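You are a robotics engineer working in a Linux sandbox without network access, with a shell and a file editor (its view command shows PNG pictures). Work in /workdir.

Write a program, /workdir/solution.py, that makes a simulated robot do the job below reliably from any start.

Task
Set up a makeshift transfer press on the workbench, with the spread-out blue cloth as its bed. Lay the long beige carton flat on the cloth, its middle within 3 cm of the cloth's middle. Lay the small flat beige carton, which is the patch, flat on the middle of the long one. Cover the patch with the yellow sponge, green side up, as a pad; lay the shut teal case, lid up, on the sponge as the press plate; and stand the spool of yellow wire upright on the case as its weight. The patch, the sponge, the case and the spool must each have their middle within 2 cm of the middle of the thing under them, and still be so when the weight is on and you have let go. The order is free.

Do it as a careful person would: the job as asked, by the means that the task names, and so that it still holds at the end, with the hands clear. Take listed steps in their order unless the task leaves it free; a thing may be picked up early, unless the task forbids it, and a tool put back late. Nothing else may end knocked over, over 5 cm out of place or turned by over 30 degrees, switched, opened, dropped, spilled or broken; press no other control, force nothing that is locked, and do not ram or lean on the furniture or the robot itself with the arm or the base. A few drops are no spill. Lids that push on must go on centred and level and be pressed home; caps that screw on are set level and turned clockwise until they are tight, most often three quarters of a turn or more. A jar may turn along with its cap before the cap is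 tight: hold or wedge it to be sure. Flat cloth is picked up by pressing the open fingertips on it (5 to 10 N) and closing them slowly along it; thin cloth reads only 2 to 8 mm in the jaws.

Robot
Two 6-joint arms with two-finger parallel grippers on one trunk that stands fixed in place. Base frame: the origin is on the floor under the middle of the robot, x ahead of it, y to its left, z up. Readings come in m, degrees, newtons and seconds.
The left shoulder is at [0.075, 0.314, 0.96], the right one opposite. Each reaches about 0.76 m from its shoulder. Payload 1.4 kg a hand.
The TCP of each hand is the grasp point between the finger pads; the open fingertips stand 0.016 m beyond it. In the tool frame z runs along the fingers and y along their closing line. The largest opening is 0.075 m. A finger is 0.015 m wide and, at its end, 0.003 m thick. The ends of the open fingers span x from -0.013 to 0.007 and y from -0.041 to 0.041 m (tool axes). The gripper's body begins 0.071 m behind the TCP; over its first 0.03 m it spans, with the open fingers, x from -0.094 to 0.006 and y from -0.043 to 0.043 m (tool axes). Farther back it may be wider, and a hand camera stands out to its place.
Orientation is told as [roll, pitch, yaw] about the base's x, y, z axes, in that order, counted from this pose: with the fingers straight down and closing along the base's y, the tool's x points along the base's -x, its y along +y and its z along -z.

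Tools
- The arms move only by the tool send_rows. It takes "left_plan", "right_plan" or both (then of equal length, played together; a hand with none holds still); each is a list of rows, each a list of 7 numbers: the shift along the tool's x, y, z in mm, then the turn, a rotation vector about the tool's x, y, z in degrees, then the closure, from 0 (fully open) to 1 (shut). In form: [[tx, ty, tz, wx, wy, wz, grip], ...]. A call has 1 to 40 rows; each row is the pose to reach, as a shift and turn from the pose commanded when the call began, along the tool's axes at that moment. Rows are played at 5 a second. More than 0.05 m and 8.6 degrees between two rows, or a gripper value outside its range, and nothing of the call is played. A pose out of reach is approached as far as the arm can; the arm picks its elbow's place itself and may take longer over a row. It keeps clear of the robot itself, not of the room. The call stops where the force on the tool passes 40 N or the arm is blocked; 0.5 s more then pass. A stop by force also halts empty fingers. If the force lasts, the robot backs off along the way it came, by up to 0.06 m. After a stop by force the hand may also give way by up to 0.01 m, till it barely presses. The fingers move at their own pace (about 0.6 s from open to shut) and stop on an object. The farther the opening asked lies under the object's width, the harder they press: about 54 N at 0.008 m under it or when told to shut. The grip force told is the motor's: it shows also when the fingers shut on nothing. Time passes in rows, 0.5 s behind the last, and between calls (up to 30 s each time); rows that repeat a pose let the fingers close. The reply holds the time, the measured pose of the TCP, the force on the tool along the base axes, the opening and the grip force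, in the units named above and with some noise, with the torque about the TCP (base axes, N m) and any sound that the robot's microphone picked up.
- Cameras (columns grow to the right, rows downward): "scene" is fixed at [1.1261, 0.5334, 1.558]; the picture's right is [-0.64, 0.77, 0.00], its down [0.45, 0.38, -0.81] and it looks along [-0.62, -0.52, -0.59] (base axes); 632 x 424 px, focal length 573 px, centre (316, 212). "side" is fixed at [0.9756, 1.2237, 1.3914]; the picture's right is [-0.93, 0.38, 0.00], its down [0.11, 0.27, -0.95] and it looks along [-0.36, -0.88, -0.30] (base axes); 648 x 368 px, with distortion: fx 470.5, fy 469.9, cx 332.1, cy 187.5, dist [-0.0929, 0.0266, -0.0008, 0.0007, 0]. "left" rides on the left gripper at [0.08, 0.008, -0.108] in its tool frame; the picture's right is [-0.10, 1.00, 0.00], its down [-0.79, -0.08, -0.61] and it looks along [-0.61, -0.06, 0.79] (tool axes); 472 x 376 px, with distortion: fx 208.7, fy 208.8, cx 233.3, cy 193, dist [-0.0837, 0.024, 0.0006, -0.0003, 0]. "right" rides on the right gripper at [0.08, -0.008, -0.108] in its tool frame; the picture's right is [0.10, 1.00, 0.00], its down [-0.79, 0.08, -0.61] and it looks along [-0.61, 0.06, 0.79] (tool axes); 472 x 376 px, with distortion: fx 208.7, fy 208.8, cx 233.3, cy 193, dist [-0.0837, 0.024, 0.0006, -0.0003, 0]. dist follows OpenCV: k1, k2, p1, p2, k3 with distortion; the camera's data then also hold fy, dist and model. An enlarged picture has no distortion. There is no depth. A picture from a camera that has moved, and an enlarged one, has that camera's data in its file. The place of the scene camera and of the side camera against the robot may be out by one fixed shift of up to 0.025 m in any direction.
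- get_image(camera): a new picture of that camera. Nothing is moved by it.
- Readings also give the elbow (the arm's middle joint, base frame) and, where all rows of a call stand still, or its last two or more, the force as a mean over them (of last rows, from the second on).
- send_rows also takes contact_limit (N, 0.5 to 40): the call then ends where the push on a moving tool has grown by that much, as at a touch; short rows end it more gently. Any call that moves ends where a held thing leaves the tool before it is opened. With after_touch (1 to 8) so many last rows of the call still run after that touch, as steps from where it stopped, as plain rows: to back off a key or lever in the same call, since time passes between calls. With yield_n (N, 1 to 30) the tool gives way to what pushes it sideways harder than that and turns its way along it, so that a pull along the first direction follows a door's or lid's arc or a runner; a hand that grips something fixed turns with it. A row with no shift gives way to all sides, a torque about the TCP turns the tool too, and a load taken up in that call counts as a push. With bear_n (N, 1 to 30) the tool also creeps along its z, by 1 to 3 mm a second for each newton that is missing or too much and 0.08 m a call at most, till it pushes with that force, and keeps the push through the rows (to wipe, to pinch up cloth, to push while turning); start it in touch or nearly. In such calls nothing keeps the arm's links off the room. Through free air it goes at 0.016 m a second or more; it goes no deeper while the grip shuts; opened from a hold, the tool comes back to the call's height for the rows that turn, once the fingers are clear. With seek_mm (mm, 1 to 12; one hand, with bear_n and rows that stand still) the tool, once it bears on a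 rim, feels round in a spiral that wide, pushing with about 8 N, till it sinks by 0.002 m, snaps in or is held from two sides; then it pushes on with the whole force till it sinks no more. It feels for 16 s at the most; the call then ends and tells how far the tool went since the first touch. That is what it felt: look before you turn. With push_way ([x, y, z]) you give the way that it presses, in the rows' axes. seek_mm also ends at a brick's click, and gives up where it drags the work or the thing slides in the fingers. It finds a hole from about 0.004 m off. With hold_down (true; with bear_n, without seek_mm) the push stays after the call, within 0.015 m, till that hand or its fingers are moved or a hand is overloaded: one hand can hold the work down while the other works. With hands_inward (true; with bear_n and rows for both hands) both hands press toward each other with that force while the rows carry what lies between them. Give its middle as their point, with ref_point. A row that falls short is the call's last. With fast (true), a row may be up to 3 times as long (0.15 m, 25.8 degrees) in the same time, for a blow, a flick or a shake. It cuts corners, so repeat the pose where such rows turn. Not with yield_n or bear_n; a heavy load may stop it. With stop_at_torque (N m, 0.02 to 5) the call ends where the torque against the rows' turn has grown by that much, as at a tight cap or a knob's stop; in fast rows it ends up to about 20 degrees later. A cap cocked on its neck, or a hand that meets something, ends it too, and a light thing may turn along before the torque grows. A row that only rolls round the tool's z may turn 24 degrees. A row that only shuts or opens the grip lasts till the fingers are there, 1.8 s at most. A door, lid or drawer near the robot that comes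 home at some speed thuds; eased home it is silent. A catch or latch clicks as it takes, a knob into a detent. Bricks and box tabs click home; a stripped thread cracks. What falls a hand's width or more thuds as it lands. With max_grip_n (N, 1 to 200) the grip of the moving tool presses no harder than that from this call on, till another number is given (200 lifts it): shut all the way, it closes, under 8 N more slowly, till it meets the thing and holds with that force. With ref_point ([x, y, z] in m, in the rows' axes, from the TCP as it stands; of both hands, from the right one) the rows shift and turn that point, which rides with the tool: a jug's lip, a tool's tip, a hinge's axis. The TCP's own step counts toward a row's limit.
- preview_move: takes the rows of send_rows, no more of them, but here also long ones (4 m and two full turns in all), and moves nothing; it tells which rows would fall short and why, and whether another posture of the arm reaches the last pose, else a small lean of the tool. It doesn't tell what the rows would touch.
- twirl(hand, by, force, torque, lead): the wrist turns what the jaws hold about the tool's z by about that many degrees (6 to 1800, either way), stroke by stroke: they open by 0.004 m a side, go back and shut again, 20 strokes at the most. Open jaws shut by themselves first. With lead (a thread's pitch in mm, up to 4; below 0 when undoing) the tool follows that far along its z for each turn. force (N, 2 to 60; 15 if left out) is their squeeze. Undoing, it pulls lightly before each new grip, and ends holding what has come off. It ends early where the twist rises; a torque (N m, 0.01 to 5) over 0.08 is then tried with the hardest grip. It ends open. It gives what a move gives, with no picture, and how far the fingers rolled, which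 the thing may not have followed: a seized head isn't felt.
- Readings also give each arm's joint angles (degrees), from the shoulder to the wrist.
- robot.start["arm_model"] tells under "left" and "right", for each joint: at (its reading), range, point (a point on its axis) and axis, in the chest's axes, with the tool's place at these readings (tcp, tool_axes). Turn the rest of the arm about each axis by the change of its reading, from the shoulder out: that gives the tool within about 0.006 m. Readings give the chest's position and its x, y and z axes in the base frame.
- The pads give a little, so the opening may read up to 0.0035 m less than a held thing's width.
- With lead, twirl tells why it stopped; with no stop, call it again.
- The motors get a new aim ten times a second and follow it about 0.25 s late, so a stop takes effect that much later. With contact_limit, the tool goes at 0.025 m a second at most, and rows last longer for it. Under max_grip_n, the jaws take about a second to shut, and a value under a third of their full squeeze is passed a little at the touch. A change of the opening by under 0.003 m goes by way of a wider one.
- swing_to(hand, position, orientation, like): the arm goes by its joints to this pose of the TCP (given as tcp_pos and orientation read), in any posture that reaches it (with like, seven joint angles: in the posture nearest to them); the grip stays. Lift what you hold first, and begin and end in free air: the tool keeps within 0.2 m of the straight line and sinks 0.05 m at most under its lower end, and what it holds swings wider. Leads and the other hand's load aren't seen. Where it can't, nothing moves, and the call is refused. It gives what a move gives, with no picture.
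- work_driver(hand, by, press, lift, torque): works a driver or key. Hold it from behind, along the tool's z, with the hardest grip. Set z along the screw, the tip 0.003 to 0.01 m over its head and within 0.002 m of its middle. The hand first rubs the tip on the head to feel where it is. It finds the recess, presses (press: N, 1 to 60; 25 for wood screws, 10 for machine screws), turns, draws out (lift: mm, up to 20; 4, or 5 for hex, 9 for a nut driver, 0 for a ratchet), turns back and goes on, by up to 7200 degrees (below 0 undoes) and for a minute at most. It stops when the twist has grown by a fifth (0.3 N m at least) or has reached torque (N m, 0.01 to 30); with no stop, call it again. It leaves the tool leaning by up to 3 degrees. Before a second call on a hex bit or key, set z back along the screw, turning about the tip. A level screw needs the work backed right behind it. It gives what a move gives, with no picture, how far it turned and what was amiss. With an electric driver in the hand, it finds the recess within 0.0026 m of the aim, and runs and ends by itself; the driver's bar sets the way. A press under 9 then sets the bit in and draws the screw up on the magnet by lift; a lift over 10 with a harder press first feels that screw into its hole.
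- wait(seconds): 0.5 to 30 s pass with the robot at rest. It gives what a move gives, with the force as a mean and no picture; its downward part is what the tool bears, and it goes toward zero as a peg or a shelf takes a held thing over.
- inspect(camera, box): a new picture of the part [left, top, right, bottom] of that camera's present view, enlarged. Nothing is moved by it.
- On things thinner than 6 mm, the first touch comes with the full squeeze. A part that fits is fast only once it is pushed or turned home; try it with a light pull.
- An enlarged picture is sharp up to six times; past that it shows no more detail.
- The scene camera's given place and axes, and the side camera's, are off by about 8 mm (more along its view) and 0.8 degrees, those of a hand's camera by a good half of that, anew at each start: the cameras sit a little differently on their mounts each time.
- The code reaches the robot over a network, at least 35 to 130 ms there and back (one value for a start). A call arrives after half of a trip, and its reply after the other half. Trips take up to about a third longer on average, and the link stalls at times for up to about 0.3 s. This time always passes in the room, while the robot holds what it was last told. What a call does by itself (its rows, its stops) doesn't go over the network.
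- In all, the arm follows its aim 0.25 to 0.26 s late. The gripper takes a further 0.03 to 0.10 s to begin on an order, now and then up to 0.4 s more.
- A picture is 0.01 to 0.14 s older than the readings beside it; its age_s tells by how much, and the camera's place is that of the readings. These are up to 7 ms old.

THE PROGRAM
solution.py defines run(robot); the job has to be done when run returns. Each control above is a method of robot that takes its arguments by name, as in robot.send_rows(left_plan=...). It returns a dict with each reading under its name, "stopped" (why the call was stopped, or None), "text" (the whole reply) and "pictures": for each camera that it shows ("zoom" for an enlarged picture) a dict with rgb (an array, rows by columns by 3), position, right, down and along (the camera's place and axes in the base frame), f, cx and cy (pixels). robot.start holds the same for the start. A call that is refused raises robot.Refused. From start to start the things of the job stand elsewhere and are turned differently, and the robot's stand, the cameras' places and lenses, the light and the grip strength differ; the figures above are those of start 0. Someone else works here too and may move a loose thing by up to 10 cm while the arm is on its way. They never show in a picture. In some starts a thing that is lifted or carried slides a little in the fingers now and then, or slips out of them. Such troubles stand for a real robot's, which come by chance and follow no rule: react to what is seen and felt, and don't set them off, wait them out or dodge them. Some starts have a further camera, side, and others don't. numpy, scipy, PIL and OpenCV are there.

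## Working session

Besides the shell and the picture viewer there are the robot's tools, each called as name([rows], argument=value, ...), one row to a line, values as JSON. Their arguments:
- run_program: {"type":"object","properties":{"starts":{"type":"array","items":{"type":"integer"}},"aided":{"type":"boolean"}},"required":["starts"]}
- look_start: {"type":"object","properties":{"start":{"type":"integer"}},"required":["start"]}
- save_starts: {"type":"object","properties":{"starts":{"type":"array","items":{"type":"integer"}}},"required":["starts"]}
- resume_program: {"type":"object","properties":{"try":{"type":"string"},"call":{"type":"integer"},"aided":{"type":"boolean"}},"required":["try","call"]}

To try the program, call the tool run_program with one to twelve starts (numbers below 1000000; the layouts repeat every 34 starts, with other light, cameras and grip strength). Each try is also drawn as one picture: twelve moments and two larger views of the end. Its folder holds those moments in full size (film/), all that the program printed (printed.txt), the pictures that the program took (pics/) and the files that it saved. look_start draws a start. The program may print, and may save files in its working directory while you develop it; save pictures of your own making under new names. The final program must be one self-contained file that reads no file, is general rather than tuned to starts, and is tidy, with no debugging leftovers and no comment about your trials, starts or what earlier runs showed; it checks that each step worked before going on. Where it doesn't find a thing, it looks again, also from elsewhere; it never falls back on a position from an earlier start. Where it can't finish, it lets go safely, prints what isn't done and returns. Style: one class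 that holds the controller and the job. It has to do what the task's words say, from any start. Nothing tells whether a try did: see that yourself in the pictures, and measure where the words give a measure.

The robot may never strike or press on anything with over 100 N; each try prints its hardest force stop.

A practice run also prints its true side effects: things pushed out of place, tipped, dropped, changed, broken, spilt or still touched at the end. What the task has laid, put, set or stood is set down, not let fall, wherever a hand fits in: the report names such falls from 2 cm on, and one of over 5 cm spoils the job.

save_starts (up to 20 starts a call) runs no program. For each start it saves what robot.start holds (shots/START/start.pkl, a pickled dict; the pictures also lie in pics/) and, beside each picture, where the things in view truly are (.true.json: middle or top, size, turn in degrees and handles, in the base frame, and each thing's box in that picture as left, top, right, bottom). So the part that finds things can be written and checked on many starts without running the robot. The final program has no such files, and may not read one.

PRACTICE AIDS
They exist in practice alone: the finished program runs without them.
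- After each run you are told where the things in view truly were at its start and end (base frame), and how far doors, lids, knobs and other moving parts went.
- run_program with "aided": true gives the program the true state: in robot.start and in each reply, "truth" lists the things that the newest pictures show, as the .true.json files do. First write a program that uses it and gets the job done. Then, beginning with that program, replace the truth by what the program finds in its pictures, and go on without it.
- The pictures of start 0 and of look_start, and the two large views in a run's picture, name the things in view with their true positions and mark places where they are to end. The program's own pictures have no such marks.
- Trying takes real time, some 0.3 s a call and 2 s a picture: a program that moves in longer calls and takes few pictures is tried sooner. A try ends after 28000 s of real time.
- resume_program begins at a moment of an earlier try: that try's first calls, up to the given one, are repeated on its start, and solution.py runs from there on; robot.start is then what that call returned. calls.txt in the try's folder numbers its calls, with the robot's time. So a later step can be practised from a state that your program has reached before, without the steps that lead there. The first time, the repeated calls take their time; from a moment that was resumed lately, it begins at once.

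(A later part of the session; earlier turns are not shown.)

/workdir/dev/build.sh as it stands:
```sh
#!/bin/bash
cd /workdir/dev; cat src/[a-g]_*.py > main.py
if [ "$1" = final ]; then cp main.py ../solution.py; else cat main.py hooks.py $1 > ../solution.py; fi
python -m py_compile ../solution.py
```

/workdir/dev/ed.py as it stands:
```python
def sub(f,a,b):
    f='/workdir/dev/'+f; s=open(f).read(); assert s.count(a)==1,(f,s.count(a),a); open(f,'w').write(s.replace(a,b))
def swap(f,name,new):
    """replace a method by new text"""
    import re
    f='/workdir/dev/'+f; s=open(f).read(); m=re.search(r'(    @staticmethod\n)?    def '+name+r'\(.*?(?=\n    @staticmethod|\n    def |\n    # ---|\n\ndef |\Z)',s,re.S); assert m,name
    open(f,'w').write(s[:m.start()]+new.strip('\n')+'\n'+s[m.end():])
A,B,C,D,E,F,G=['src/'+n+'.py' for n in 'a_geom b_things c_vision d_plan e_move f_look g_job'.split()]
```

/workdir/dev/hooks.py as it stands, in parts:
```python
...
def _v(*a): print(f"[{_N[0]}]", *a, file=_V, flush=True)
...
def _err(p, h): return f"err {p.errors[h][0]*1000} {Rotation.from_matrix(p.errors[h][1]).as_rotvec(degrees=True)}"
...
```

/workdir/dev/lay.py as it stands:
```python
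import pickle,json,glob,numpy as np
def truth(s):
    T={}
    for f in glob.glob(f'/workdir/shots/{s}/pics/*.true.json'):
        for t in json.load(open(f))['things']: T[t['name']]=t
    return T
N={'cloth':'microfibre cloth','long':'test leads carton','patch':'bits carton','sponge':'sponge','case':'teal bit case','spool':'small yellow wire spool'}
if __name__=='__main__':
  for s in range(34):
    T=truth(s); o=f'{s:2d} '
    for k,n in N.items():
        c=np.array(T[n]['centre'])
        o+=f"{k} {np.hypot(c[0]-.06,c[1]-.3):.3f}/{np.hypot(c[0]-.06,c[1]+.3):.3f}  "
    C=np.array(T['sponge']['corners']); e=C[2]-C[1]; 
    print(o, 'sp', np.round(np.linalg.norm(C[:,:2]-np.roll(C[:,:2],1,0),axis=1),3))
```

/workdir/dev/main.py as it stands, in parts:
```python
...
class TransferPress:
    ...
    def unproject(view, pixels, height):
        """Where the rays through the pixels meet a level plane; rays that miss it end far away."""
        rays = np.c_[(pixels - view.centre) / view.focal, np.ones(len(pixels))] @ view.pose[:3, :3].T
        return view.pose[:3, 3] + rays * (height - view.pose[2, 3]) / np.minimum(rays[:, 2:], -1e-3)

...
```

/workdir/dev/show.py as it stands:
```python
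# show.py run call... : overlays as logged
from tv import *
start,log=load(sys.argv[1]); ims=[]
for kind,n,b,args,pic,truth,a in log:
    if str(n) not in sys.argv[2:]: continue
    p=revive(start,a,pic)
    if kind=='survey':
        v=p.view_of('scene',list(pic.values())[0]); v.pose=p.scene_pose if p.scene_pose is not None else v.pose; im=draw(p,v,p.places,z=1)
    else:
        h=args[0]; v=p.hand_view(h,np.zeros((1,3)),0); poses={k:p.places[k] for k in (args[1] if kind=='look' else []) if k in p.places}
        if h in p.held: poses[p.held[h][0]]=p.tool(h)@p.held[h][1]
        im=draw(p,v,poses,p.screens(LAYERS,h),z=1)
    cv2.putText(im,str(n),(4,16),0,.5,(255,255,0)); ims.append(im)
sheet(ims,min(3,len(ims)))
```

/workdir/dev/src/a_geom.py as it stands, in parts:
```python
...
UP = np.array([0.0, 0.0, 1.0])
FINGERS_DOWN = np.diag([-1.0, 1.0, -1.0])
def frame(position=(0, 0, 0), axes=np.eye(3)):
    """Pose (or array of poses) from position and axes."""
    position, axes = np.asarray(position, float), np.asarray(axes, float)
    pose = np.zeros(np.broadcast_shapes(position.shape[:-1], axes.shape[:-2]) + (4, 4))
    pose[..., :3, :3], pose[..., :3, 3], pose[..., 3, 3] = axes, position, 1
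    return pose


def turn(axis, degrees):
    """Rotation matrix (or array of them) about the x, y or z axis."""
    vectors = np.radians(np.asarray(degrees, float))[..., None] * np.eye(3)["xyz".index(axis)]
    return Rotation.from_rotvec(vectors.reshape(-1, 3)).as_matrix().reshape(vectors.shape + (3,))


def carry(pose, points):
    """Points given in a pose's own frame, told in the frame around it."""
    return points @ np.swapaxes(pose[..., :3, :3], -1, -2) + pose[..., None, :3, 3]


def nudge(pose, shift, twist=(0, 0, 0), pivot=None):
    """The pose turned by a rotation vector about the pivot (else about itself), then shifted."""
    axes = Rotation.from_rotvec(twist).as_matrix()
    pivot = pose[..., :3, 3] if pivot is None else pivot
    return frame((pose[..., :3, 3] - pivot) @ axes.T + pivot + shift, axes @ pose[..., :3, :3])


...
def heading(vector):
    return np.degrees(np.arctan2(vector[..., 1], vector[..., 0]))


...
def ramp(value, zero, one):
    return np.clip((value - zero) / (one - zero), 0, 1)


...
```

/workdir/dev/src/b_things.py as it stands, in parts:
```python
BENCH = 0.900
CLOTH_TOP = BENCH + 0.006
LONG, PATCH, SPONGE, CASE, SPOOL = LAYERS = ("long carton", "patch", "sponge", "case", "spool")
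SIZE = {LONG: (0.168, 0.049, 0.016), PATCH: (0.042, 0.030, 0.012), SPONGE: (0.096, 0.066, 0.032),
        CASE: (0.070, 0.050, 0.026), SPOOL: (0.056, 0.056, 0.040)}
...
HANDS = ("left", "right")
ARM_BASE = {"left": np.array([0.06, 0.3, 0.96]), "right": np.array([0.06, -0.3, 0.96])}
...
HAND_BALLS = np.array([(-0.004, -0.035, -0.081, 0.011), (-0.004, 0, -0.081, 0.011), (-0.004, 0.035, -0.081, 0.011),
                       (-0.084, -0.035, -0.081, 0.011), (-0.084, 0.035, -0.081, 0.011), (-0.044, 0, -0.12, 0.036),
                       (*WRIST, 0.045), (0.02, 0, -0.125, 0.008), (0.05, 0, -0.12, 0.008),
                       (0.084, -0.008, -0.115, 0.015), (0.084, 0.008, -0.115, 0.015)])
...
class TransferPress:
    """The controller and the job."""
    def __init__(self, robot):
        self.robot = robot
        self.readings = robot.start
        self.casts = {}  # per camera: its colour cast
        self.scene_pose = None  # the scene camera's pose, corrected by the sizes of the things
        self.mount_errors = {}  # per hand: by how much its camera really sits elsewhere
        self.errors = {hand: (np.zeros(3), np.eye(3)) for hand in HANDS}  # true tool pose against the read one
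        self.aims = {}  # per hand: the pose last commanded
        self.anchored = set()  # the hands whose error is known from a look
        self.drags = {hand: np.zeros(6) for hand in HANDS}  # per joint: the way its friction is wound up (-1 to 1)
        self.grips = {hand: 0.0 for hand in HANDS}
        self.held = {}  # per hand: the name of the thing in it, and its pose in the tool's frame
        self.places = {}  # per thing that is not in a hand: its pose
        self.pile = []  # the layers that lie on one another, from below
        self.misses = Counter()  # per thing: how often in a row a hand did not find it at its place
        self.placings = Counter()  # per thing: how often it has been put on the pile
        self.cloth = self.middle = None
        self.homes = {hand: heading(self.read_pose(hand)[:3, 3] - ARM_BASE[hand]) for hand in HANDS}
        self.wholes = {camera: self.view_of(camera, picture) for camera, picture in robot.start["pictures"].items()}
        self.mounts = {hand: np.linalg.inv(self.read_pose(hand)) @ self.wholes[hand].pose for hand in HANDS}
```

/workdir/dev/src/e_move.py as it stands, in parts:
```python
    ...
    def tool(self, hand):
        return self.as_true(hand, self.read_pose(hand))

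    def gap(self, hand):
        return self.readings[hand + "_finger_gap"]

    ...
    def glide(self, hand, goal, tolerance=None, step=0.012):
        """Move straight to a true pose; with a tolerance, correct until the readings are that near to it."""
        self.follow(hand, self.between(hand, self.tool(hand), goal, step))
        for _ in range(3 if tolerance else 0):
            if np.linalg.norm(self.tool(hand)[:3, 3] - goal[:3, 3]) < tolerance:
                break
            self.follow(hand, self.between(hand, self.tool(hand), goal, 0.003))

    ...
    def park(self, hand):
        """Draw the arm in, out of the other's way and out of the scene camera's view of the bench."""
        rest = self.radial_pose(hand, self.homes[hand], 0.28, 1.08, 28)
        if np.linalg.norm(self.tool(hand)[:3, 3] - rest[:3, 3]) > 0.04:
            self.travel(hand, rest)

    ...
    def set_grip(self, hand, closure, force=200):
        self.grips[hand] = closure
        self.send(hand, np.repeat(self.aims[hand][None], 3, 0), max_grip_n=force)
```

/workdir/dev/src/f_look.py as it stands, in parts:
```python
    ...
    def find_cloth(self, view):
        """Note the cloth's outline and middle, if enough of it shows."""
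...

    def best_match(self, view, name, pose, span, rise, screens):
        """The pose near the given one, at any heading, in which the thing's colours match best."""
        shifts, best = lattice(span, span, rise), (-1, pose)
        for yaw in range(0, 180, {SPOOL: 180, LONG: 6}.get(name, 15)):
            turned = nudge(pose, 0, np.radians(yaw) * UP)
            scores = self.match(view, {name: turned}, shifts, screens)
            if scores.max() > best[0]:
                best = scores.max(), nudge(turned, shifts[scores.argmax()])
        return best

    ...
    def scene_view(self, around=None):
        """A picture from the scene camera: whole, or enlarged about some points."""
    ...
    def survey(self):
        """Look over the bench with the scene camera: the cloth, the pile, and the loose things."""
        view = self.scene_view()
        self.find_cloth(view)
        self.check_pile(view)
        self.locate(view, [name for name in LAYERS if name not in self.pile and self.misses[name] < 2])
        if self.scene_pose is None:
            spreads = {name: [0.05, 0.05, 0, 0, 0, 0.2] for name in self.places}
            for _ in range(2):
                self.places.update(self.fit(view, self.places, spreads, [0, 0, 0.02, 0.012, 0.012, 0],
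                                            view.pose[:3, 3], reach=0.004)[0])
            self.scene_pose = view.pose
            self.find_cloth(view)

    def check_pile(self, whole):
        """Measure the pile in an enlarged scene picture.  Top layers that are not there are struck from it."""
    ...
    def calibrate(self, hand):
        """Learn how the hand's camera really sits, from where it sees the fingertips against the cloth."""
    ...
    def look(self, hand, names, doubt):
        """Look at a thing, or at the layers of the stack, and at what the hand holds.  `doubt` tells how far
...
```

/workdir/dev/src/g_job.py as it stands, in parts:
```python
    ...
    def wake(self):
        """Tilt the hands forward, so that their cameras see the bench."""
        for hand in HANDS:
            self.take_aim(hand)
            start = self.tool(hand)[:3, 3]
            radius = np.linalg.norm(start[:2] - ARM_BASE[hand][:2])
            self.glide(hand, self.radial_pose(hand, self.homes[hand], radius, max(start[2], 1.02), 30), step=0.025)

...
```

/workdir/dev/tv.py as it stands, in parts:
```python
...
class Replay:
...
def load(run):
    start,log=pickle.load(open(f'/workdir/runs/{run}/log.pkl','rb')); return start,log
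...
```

View /workdir/runs/015_start4/film.png

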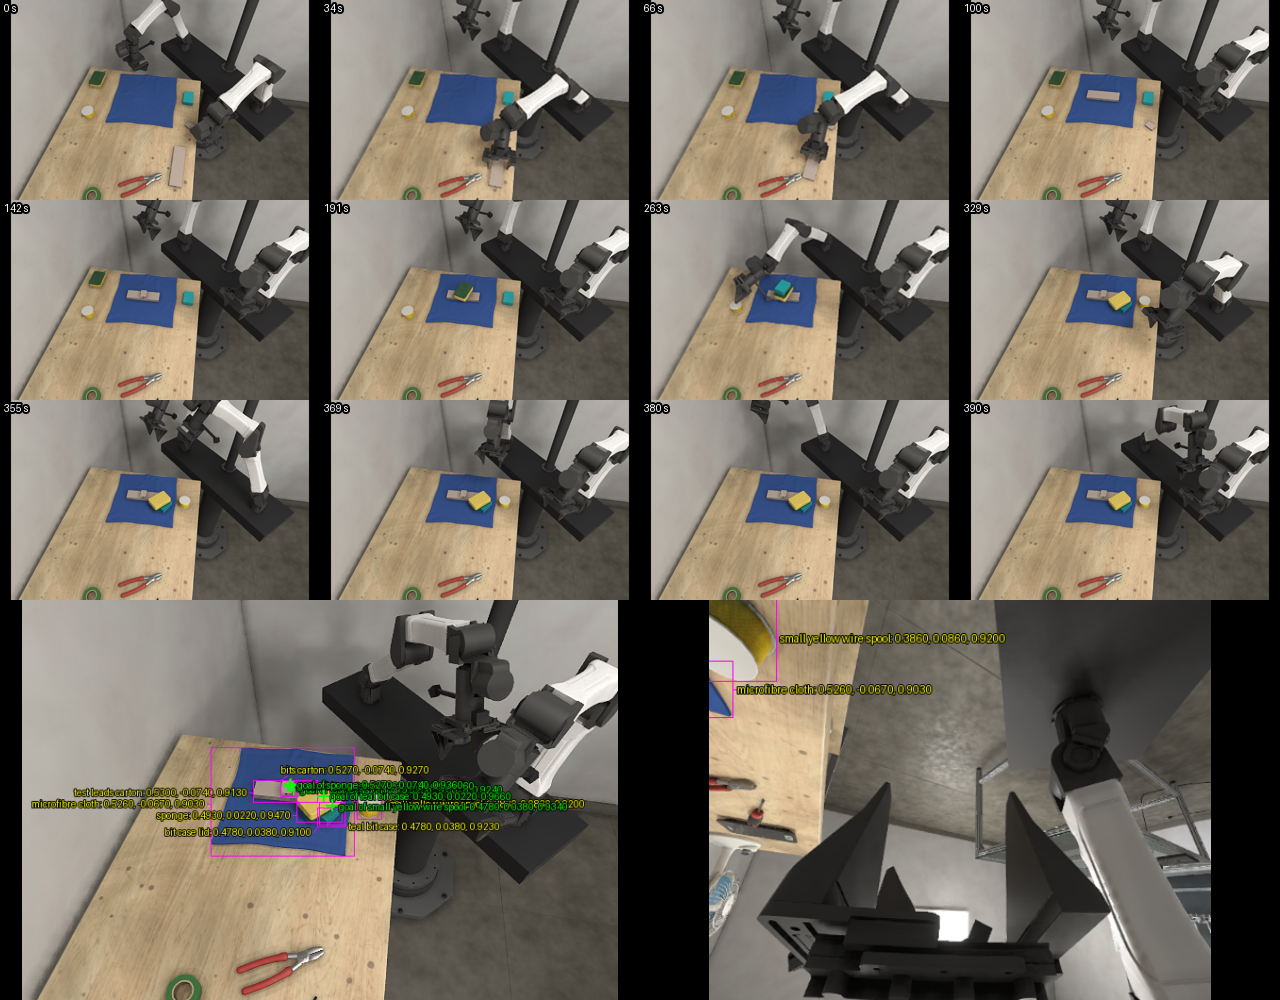

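```bash
cd /workdir/dev; cut -c1-200 ../runs/015_start4/verbose.txt | sed -n '/^\[117\] == put/,/^\[181\]/p' | grep -v "survey\|long carton \["; cut -c1-200 ../runs/015_start4/verbose.txt | sed -n '/^\[19\]/,/^\[25\] ==/p'
```

```text
[117] == put ['right', True] clock 209.0 real 189
[118] travel right [ 531.8  -81.  1031.3] y-155 t31.9 miss [-2.8  2.   3.7] calls 1 slack 7 F [-6.3, -2.0, -3.5] gap 0.0499
[120] look right True err [ 4.7 -9.8  3.5] [ 1.1  1.1 -1.4] {'long carton': 0.98, 'patch': 0.0, 'sponge': 0.98}
[120]        patch [534.2 -80.6 925.5] y50 t0.5 TRUE [527. -74. 927.] y231 t0
[120]        sponge [534.5 -79.4 938.7] y28 t0.4 TRUE [527. -72. 949.] y90 tNone
[120]        held case 1.0 [ 9.1  0.4 16.9] [ 533.1  -69.1 1022.6] y26 t0.9 TRUE [ 526.  -62. 1025.] y207 t1
[122] glide right [ 533.3  -80.8 1001.8] y-155 t32.1 miss [ 0.3 -1.1 -2.1] calls 2 slack 31 F [5.8, 3.3, 1.2] gap 0.0499
[125] look right True err [  5.2 -10.9   2.8] [ 0.9  1.3 -1.3] {'long carton': 0.99, 'patch': 0.0, 'sponge': 0.63}
[125]        patch [534.2 -80.6 925.5] y50 t0.5 TRUE [527. -74. 927.] y231 t0
[125]        sponge [534.5 -79.5 938.8] y28 t0.6 TRUE [527. -72. 949.] y90 tNone
[125]        held case 1.0 [ 9.1  0.3 16.9] [534.7 -81.4 979.9] y25 t0.4 TRUE [527. -75. 983.] y207 t0
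[126] glide right [533.3 -80.8 987.9] y-155 t32.0 miss [ 0.3 -0.7  2.9] calls 1 slack 38 F [6.5, 2.8, 1.9] gap 0.0499
[127] grip right (0.0,) 0.0747 0.0
[128] glide right [ 519.5  -87.8 1050.3] y-155 t32.3 miss [-1.8 -0.2  4.7] calls 1 slack 16 F [-2.0, -1.9, -1.4] gap 0.0747
[130] look right True err [  4.9 -11.3   4.1] [ 0.9  1.2 -1.3] {'long carton': 0.98, 'patch': 0.0, 'sponge': 0.97, 'case': 0.98}
[130]        patch [534.2 -80.6 925.5] y50 t0.5 TRUE [527. -74. 927.] y231 t0
[130]        sponge [534.5 -79.4 938.8] y28 t0.5 TRUE [527. -72. 949.] y90 tNone
[130]        case [536.3 -81.9 970.2] y25 t0.1 TRUE [528. -75. 973.] y207 t0
[131] travel right [ 340.  -299.7 1080. ] y-180 t28.0 miss [ 1.1 -1.7  0.7] calls 1 slack 36 F [1.6, 2.0, 1.0] gap 0.0747
[133]        spool [ 816.1 -141.9  900. ] y61 t0.0 TRUE [ 806. -133.  920.] y233 t0
[133]        patch [534.6 -80.2 925.5] y51 t0.5 TRUE [527. -74. 927.] y231 t0
[133]        sponge [534.8 -78.9 939.1] y30 t0.3 TRUE [527. -72. 949.] y90 tNone
[133]        case [536.  -82.2 970. ] y27 t0.2 TRUE [528. -75. 973.] y207 t0
[133] == move ['spool', True] clock 234.2 real 220
[133] == draw_nearer ['spool', 'right', 'press'] clock 234.2 real 221
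[134] grip right (1.0, 10) 0.0 0.1
[135] travel right [ 760.8 -146.9 1029.7] y100 t74.0 miss [0.3 5.  3.5] calls 1 slack 30 F [8.7, 1.0, 1.8] gap 0.0
[137] look right True err [  9.  -11.8  -9.6] [ 1.   0.6 -3.3] {'spool': 1.0}
[137]        spool [ 816.1 -141.9  900. ] y44 t0.0 TRUE [ 806. -133.  920.] y233 t0
[140] glide right [ 789.7 -147.4  970. ] y102 t74.0 miss [ 0.5 -0.7 -0.5] calls 3 slack 18 F [1.6, 0.7, -0.6] gap 0.0
[142] look right True err [  9.   -8.  -10.3] [ 1.3  0.8 -3.5] {'spool': 0.87}
[142]        spool [ 816.1 -141.9  900. ] y28 t0.0 TRUE [ 806. -133.  920.] y233 t0
[144] glide right [ 799.5 -147.   953.7] y103 t74.0 miss [ 0.4 -0.4 -0.4] calls 2 slack 13 F [-3.1, -0.9, 2.0] gap 0.0
[146] glide right [ 751.2 -157.8  999. ] y102 t74.9 miss [ -1.8  -0.4 -12.3] calls 1 slack 53 F [-1.4, 0.1, -3.1] gap 0.0
[147] grip right (0.0,) 0.0751 0.0
[148] glide right [ 749.2 -158.2 1046.7] y103 t72.7 miss [-0.2 -0.9  3.4] calls 1 slack 34 F [6.8, 1.6, -0.8] gap 0.0751
[149] travel right [ 340.  -299.7 1080. ] y-180 t28.0 miss [-2.8 -0.8 -1.2] calls 1 slack 28 F [-0.5, -0.9, -2.9] gap 0.0751
[151]        spool [ 769.6 -151.2  900. ] y30 t0.0 TRUE [ 760. -142.  920.] y234 t0
[151]        patch [534.6 -80.  925.5] y51 t0.5 TRUE [527. -74. 927.] y231 t0
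[151]        sponge [534.8 -78.8 939.3] y30 t0.5 TRUE [527. -72. 949.] y90 tNone
[151]        case [535.9 -82.5 969.8] y27 t0.3 TRUE [528. -75. 973.] y207 t0
[151] == move ['spool', True] clock 274.6 real 248
[151] == pick ['spool', 'right'] clock 274.6 real 248
[152] travel right [ 722.8 -159.  1015.9] y-170 t61.0 miss [0.3 1.1 4.6] calls 1 slack 7 F [-10.3, -2.9, -4.1] gap 0.0751
[154] look right True err [  6.9 -12.1  -6.8] [ 1.   1.2 -2.8] {'spool': 0.99}
[154]        spool [ 769.6 -151.2  900. ] y29 t0.0 TRUE [ 760. -142.  920.] y234 t0
[155] glide right [ 742.6 -155.3  970. ] y-171 t61.0 miss [1.5 0.3 1. ] calls 1 slack 6 F [-11.8, -2.9, -2.6] gap 0.0751
[157] look right True err [  7.7 -13.1  -6.5] [ 0.8  2.  -2.4] {'spool': 0.83}
[157]        spool [ 769.6 -151.2  900. ] y34 t0.0 TRUE [ 760. -142.  920.] y234 t0
[159] glide right [ 757.5 -154.1  935.9] y-166 t61.0 miss [ 0.   1.1 -0.3] calls 2 slack 5 F [15.8, 4.2, 2.0] gap 0.0751
[160] grip right (1.0, 20) 0.0544 15.7
[161] glide right [ 749.2 -154.5  976. ] y-166 t61.4 miss [ -5.1  -1.4 -22.8] calls 1 slack 2 F [-8.4, -2.5, -0.7] gap 0.0537
[161] == put ['right', True] clock 294.3 real 272
[162] travel right [ 523.9  -86.5 1071.8] y-155 t61.4 miss [ 1.4 -3.   2.2] calls 1 slack 120 F [4.5, 0.8, 0.3] gap 0.0535
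[164] look right True err [ 19.1 -26.5  -1.2] [ 0.5  3.7 -1.7] {'long carton': 0.0, 'patch': 0.0, 'sponge': 0.37, 'case': 0.68}
[164]        patch [534.6 -80.  925.5] y51 t0.5 TRUE [527. -73. 927.] y231 t0
[164]        sponge [535.3 -79.3 939.5] y30 t0.5 TRUE [520. -66. 953.] y90 tNone
[164]        case [532.6 -79.1 969. ] y30 t1.6 TRUE [511. -61. 975.] y205 t28
[164]        held spool 0.54 [23.3 -0.  31.8] [ 550.4  -96.  1043.1] y45 t2.7 TRUE [ 529.  -75. 1043.] y249 t2
[167] glide right [ 518.3  -85.7 1042.8] y-153 t61.0 miss [0.4 0.1 1.8] calls 3 slack 153 F [-3.4, -1.6, -1.4] gap 0.0535
[169] look right False err [ 19.1 -26.5  -1.2] [ 0.5  3.7 -1.7] {'long carton': 0.93, 'patch': 0.0, 'sponge': 0.98, 'case': 0.32}
[169]        patch [534.6 -80.  925.5] y51 t0.5 TRUE [527. -73. 927.] y230 t1
[169]        sponge [535.3 -79.3 939.5] y30 t0.5 TRUE [525. -71. 948.] y90 tNone
[169]        case [532.6 -79.1 969. ] y30 t1.6 TRUE [524. -70. 972.] y207 t5
[169]        held spool 0.63 [28.3 -0.6 43.2] [541.5 -77.  999. ] y46 t13.0 TRUE [ 513.  -57. 1009.] y250 t5
[171] glide right [ 520.8  -83.7 1042.9] y-154 t48.3 miss [0.3 0.5 2.6] calls 2 slack 97 F [1.5, 1.4, 3.2] gap 0.0535
[172] grip right (0.0,) 0.0748 0.1
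[173] glide right [ 500.8  -92.8 1105.2] y-154 t48.5 miss [-2.  -2.8 -7.7] calls 1 slack 71 F [-2.2, -3.2, -4.6] gap 0.0748
[175] look right False err [ 19.1 -26.5  -1.2] [ 0.5  3.7 -1.7] {'long carton': 0.32, 'patch': 0.0, 'sponge': 0.03, 'case': 0.04, 'spool': 0.03}
[175]        patch [534.6 -80.  925.5] y51 t0.5 TRUE [527. -74. 927.] y230 t0
[175]        sponge [535.3 -79.3 939.5] y30 t0.5 TRUE [493.  22. 947.] y90 tNone
[175]        case [532.6 -79.1 969. ] y30 t1.6 TRUE [478.  38. 923.] y15 t180
[175]        spool [534.1 -78.8 995. ] y45 t0.0 TRUE [386.  86. 920.] y-6 t180
[176] travel right [ 340.  -299.7 1080. ] y-180 t28.0 miss [-0.2  0.5  0.7] calls 1 slack 37 F [2.6, 1.0, 2.1] gap 0.0748
[19] grip left (1.0, 30) 0.0488 29.4
[20] glide left [608.7 308.6 958.3] y-133 t41.9 miss [-6.6  0.3 -9.5] calls 1 slack 17 F [-10.9, 1.5, -4.6] gap 0.0488
[20] == put ['left', True] clock 38.5 real 27
[21]    !! send_rows stopped in row 13 (left hand): the held thing left the tool; the commanded pose is now the measured one ['clock: 41.6', "left joints allow a turn about the tool's z of: [150.0, -8
[22] travel RAISED Setback('stopped in row 13 (left hand): the held thing left the tool; the commanded pose is now the measured one')
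[22] put RAISED Setback('stopped in row 13 (left hand): the held thing left the tool; the commanded pose is now the measured one')
[22] move RAISED Setback('stopped in row 13 (left hand): the held thing left the tool; the commanded pose is now the measured one')
[23] grip left (0.0,) 0.0751 0.1
[24] travel left [ 340.  300. 1080.] y180 t28.0 miss [-0.   0.7 -1.7] calls 1 slack 33 F [0.6, -0.8, 0.1] gap 0.0751
[25] survey [532. -79.] [0.526, -0.067, 0.903] []
[25]        case [350.3  62.  900. ] y46 t0.0 TRUE [349.  73. 908.] y225 t0
[25]        spool [ 816.1 -141.9  900. ] y56 t0.0 TRUE [ 806. -133.  920.] y233 t0
[25]        sponge [ 686.4 -327.   900. ] y46 t0.0 TRUE [ 676. -315.  916.] y90 tNone
[25]        patch [445.2 192.8 900. ] y103 t0.0 TRUE [443. 201. 906.] y-78 t0
[25]        long carton [610.9 282.2 900. ] y38 t0.0 TRUE [607. 288. 908.] y218 t0
[25] == move ['long carton', True] clock 48.2 real 34
```

```bash
cd /workdir/dev; cat > t9.py <<'E'
from tv import *
from lay import truth
ims=[]
def walls(p,view):
    top=(np.maximum(view.likeness['wood']*ramp(view.tint[...,2],-1.1,-0.7),view.likeness['blue'])>0.5).astype(np.uint8)
    top=cv2.morphologyEx(cv2.morphologyEx(top,cv2.MORPH_CLOSE,np.ones((3,3))),cv2.MORPH_OPEN,np.ones((7,7)))
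    c=max(cv2.findContours(top,cv2.RETR_EXTERNAL,cv2.CHAIN_APPROX_NONE)[0],key=cv2.contourArea)[:,0]
    size=np.array(top.shape[::-1]); c=c[np.all((c>2)&(c<size-3),1)]
    rim=p.unproject(view,c,BENCH)[:,:2]; rim=rim[np.linalg.norm(rim,axis=1)<1.3]
    best=(0,)
    for a in np.arange(0,360,0.5):
        n=turn('z',a)[:2,0]; d=rim@n
        e=np.percentile(d,97); on=abs(d-e)<0.006
        if min(e-ARM_BASE[h][:2]@n for h in HANDS)>0.05 and e<0.9:
            L=len(np.unique((rim[on]@turn('z',a)[:2,1]/0.01).round()))
            if L>best[0]: best=L,a,n,np.median(d[on]),on
    L,a,n,e,on=best
    vx,vy,x,y=cv2.fitLine(rim[on].astype(np.float32),cv2.DIST_HUBER,0,.001,.001).ravel(); n=np.array([vy,-vx])*np.sign(np.array([vy,-vx])@n)
    return top,L,n,n@[x,y]
for s in range(40):
    st=pickle.load(open(f'/workdir/shots/{s}/start.pkl','rb')); r=Replay(st); r.pic=st['pictures']; p=TransferPress(r); p.survey(); v=p.scene_view()
    top,L,n,e=walls(p,v)
    print(s,L,f'{heading(n):.1f} cloth {e-p.middle@n:.3f} base {e-ARM_BASE["right"][:2]@n:.3f}',' '.join(f'{k[:5]} {e-p.places[k][:2,3]@n:.3f}' for k in (SPONGE,SPOOL) if k in p.places), [k for k in LAYERS if k not in p.places] or '')
E
python t9.py
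```

```text
0 38 -45.3 cloth 0.367 base 0.465 spong 0.047 spool 0.144 
1 42 -90.2 cloth 0.367 base 0.122 spong 0.030 spool 0.145 
2 37 -89.8 cloth 0.363 base 0.241 spong 0.035 spool 0.205 
3 62 -89.5 cloth 0.367 base 0.125 spong 0.067 spool 0.054 
4 74 -44.6 cloth 0.368 base 0.551 spong 0.084 spool 0.121 ['patch']
5 50 -90.5 cloth 0.367 base 0.133 spong 0.090 spool 0.105 
6 42 -90.3 cloth 0.367 base 0.144 spong 0.059 spool 0.117 
7 28 -89.3 cloth 0.369 base 0.154 spong 0.044 spool 0.137 
8 29 -89.8 cloth 0.368 base 0.129 spong 0.049 spool 0.151 
9 35 -89.3 cloth 0.362 base 0.444 spong 0.056 spool 0.023 
10 73 -88.3 cloth 0.367 base 0.157 spong 0.111 spool 0.205 
11 57 -89.2 cloth 0.363 base 0.125 spong 0.117 spool 0.075 
12 43 -90.6 cloth 0.368 base 0.128 spong 0.081 spool 0.122 
13 55 -90.0 cloth 0.364 base 0.126 spong 0.116 spool 0.107 
14 58 -89.7 cloth 0.367 base 0.134 spong 0.142 spool 0.110 
15 51 -88.4 cloth 0.366 base 0.160 spong 0.048 spool 0.036 
16 34 -90.0 cloth 0.370 base 0.128 spong 0.032 spool 0.154 
17 52 -89.9 cloth 0.365 base 0.137 spong 0.060 spool 0.044 
18 60 -90.6 cloth 0.364 base 0.155 spong 0.045 spool 0.052 
19 44 -89.9 cloth 0.368 base 0.132 spong 0.082 spool 0.129 
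20 72 -89.5 cloth 0.363 base 0.126 spong 0.121 spool 0.016 
21 67 -45.5 cloth 0.369 base 0.471 spong 0.056 spool 0.079 
22 55 -88.1 cloth 0.372 base 0.228 spong 0.024 spool 0.106 
23 50 -90.4 cloth 0.366 base 0.117 spong 0.082 spool 0.095 
24 46 -89.9 cloth 0.371 base 0.137 spong 0.064 spool 0.147 
25 48 -91.3 cloth 0.368 base 0.111 spong 0.082 spool 0.075 
26 44 -90.0 cloth 0.369 base 0.220 spong 0.104 spool 0.170 
27 19 -91.3 cloth 0.367 base 0.120 spong 0.045 spool 0.088 
28 47 -89.1 cloth 0.367 base 0.162 spong 0.139 spool 0.113 
29 52 -90.1 cloth 0.368 base 0.185 spong 0.080 spool 0.064 
30 37 -45.7 cloth 0.364 base 0.506 spong 0.148 spool 0.030 
31 47 -89.2 cloth 0.363 base 0.144 spong 0.067 spool 0.171 
32 42 -90.7 cloth 0.366 base 0.126 spong 0.098 spool 0.174 
33 63 -90.3 cloth 0.363 base 0.111 spong 0.042 spool 0.176 
34 26 -45.7 cloth 0.368 base 0.465 spong 0.047 spool 0.144 
35 54 -89.7 cloth 0.366 base 0.140 spong 0.029 spool 0.144 
36 59 -89.9 cloth 0.367 base 0.229 spong 0.037 spool 0.211 
37 51 -89.3 cloth 0.369 base 0.153 spong 0.067 spool 0.055 
38 89 -45.0 cloth 0.370 base 0.542 spong 0.086 spool 0.124 
39 82 -90.0 cloth 0.368 base 0.144 spong 0.089 spool 0.103 
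```

```bash
cd /workdir/dev; cat > /tmp/p3.py <<'E'
import sys; sys.path.insert(0,'/workdir/dev')
from ed import *
sub(F,'''    def best_match(''','''    def find_wall(self, view):
        """Note the bench's longest edge that has the whole robot on its inner side: the wall stands behind it."""
        top = np.maximum(view.likeness["wood"] * ramp(view.tint[..., 2], -1.1, -0.7), view.likeness["blue"]) > 0.5
        top = cv2.morphologyEx(top.astype(np.uint8), cv2.MORPH_CLOSE, np.ones((3, 3)))
        top = cv2.morphologyEx(top, cv2.MORPH_OPEN, np.ones((7, 7)))
        longest = 10
        for patch in sorted(cv2.findContours(top, cv2.RETR_EXTERNAL, cv2.CHAIN_APPROX_NONE)[0], key=cv2.contourArea)[-1:]:
            pixels = patch[np.all((patch > 2) & (patch < np.array(top.shape[::-1]) - 3), 2)]
            rim = self.unproject(view, pixels, BENCH) * [1, 1, 0]
            rim = rim[np.linalg.norm(rim, axis=1) < 1.3]
            for outward, along, _ in np.swapaxes(turn("z", np.arange(0, 360, 0.5)), 1, 2):
                offset = np.percentile(rim @ outward, 97)
                edge = rim[abs(rim @ outward - offset) < 0.006]
                length = len(np.unique(np.round(edge @ along, 2)))
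                if length > longest and max(base @ outward for base in ARM_BASE.values()) + 0.05 < offset < 0.9:
                    longest, self.wall = length, (edge, outward, along)
        if longest > 10:
            edge, outward, along = self.wall
            slope, offset = np.polyfit(edge @ along, edge @ outward, 1)
            self.wall = np.r_[outward - slope * along, offset + WALL_GAP]

    def best_match(''')
sub(F,'''            self.scene_pose = view.pose
            self.find_cloth(view)
''','''            self.scene_pose = view.pose
            self.find_cloth(view)
            self.find_wall(view)
''')
sub(B,'''CLOTH_TOP = BENCH + 0.006
''','''CLOTH_TOP = BENCH + 0.006
WALL_GAP = 0.0  # between the bench's edge, as it shows, and the wall
''')
sub(B,'''        self.cloth = self.middle = None
''','''        self.cloth = self.middle = None
        self.wall = np.array([0, 0, 0, 1.0])  # its outward normal and its distance along that
''')
E
python /tmp/p3.py
cat > x5.py <<'E'

def _work(p):
    p.wake()
    for h in HANDS: p.park(h)
    p.survey(); h = 'right'; p.calibrate(h); n = p.wall[:3]; S = p.places[SPONGE][:3, 3]
    base = S - n * (S @ n - p.wall[3]); base[2] = 0.985; along = np.cross(UP, n)
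    print('wall', p.wall.round(3).tolist())
    for tag, grip, tilt, lean, skew, roll, d0 in [('open', 0, 32, 0, 0, 0, .075), ('open lean15', 0, 32, 15, 0, 0, .06), ('open lean25', 0, 20, 25, 0, 0, .05), ('open skew', 0, 55, 0, -20, 0, .065), ('shut', 1, 32, 0, 0, 0, .05), ('tip', 1, 20, 40, 0, 0, .02), ('roll+', 1, 70, 0, 0, 70, .11), ('roll-', 1, 70, 0, 0, -70, .11), ('roll+ skew', 1, 70, 0, -20, 70, .08), ('roll- skew', 1, 70, 0, -20, -70, .08)]:
        R = turn('z', heading(along)) @ turn('x', -lean) @ turn('z', skew) @ turn('y', -tilt) @ FINGERS_DOWN @ turn('z', roll)
        P = frame(base - n * d0 - 0.03 * along, R)
        try:
            p.glide(h, nudge(P, -0.03 * n + 0.02 * UP), step=0.025); p.set_grip(h, float(grip), 10)
            ok = p.look(h, [SPONGE], 0.03)
            p.glide(h, P, 0.003); out = []
            p.glide(h, nudge(P, 0.06 * n), step=0.01); T = p.tool(h)
            B = np.vstack([HAND_BALLS]); s = carry(T, B[:, :3]) @ n + B[:, 3] - p.wall[3]
            _v(tag, ok, _err(p, h), 'tcp to edge', round((p.wall[3] - T[:3, 3] @ n) * 1000, 1), 'asked', (d0 - 0.06) * 1000, 'F', p.readings[h + '_contact_force'], 'gap', p.gap(h), 'n in tool', (n @ T[:3, :3] * 100).round(1), 'balls', s.argmax(), round(s.max() * 1000, 1))
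            p.glide(h, nudge(P, -0.03 * n + 0.02 * UP), step=0.025)
        except Setback as e: _v(tag, e)
TransferPress.work = _work
E
./build.sh x5.py
```

```text
(no output)
```

run_program(starts=[1], aided=true)

```text
start 1: the program ran to its end; ended at 160 s after 83 calls; force stops 0; side effects: none; picture: runs/016_start1/film.png
truly, at the start (base frame, m): test leads carton middle [0.741, 0.067, 0.908], turned 90.0 degrees; microfibre cloth middle [0.474, -0.069, 0.903], its own corners [[0.654, -0.224, 0.903], [0.627, 0.099, 0.904], [0.305, 0.079, 0.903], [0.331, -0.243, 0.905]], 100% lying open; bits carton middle [0.556, 0.14, 0.906], turned -70.0 degrees; sponge middle [0.481, -0.404, 0.916]; teal bit case middle [0.445, 0.155, 0.908], turned 90.0 degrees; small yellow wire spool middle [0.73, -0.289, 0.92], turned -61.0 degrees; bit case lid middle [0.445, 0.155, 0.921], turned 90.0 degrees; right steel bench drawer middle [0.721, 0.016, 0.778], slid to 0.0 (shut 0.0, open 0.415)
truly, at the end (base frame, m): test leads carton middle [0.741, 0.067, 0.908], turned 90.0 degrees; microfibre cloth middle [0.474, -0.069, 0.903], its own corners [[0.654, -0.224, 0.903], [0.627, 0.099, 0.904], [0.305, 0.079, 0.903], [0.331, -0.243, 0.905]], 100% lying open; bits carton middle [0.556, 0.14, 0.906], turned -70.0 degrees; sponge middle [0.481, -0.404, 0.916]; teal bit case middle [0.445, 0.155, 0.908], turned 90.0 degrees; small yellow wire spool middle [0.73, -0.289, 0.92], turned -61.0 degrees; bit case lid middle [0.445, 0.155, 0.921], turned 90.0 degrees
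truly, parts that move: right steel bench drawer slides from 0 (shut) to 415 (open) mm: 0 at the start, 0 to 0 on the way, 0 at the end
wall [-0.007, -1.0, 0.0, 0.42]
```

```bash
cd /workdir/dev; grep "tcp to edge\|!!\|RAISED\|Error" ../runs/016_start1/verbose.txt | cut -c1-250
```

```text
[16] open True err [0.3 9.8 7.9] [-0.1 -2.6  0.1] tcp to edge 53.1 asked 15.0 F [-5.1, 12.6, 1.3] gap 0.0741 n in tool [ -1.7 -99.4 -11.2] balls 6 11.3
[24] open lean15 True err [-1.1  9.6  6.7] [-0.4 -2.4  0.2] tcp to edge 35.6 asked 0.0 F [-6.0, 13.7, 2.6] gap 0.074 n in tool [ 13.3 -98.3  12.6] balls 0 -0.9
[31] open lean25 True err [-1.  10.5  3.3] [-0.9 -2.4  0.4] tcp to edge 24.9 asked -9.999999999999995 F [0.1, 11.1, 4.1] gap 0.0743 n in tool [ 15.8 -94.2  29.7] balls 0 -5.7
[38] open skew True err [-3.1 11.4  9.5] [-0.8 -1.9  0.3] tcp to edge 46.6 asked 5.000000000000004 F [-10.7, 17.5, 0.6] gap 0.0738 n in tool [-14.2 -98.1  13.3] balls 3 -0.1
[45] shut True err [-0.5  8.9  7.5] [-0.  -2.7 -0.2] tcp to edge 38.7 asked -9.999999999999995 F [-13.2, 20.5, -4.5] gap 0.0003 n in tool [  7.8 -99.5  -6.8] balls 6 14.3
[53] tip True err [-2.5 10.5  2.2] [-1.  -2.6  0.1] tcp to edge -6.6 asked -39.99999999999999 F [0.1, 14.2, 7.9] gap 0.0003 n in tool [ 25.4 -81.8  51.6] balls 0 3.4
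[60] roll+ True err [-4.8  7.7 12.4] [-1.7 -2.8  0.1] tcp to edge 88.5 asked 50.0 F [-8.7, 20.6, 0.6] gap 0.0002 n in tool [-93.8 -32.9 -11.3] balls 3 22.0
[67] roll- True err [-7.7  9.3 13.7] [-1.6 -2.2 -1.5] tcp to edge 75.9 asked 50.0 F [-7.6, 33.8, 4.6] gap 0.0002 n in tool [ 93.6 -35.1  -1.6] balls 9 22.4
[75] roll+ skew True err [-6.1 11.1 12.9] [-1.8 -1.3  0.9] tcp to edge 72.5 asked 20.000000000000004 F [-13.4, 23.7, 4.2] gap 0.0002 n in tool [-96.7 -21.4  13.5] balls 3 16.3
[82] roll- skew True err [-7.1 10.4  8.1] [ 1.3 -2.1 -0.1] tcp to edge 33.3 asked 20.000000000000004 F [2.0, 15.5, 2.2] gap 0.0002 n in tool [ 84.1 -43.8  31.7] balls 9 19.3
```

```bash
cd /workdir/dev; ./build.sh; python show.py 015_start5 46 50 54; cp v.png v2.png; python show.py 015_start4 164 169 125; python -c "
import cv2,numpy as np
cv2.imwrite('v.png',np.vstack([cv2.imread('v2.png'),cv2.imread('v.png')]))"
```

```text
(no output)
```

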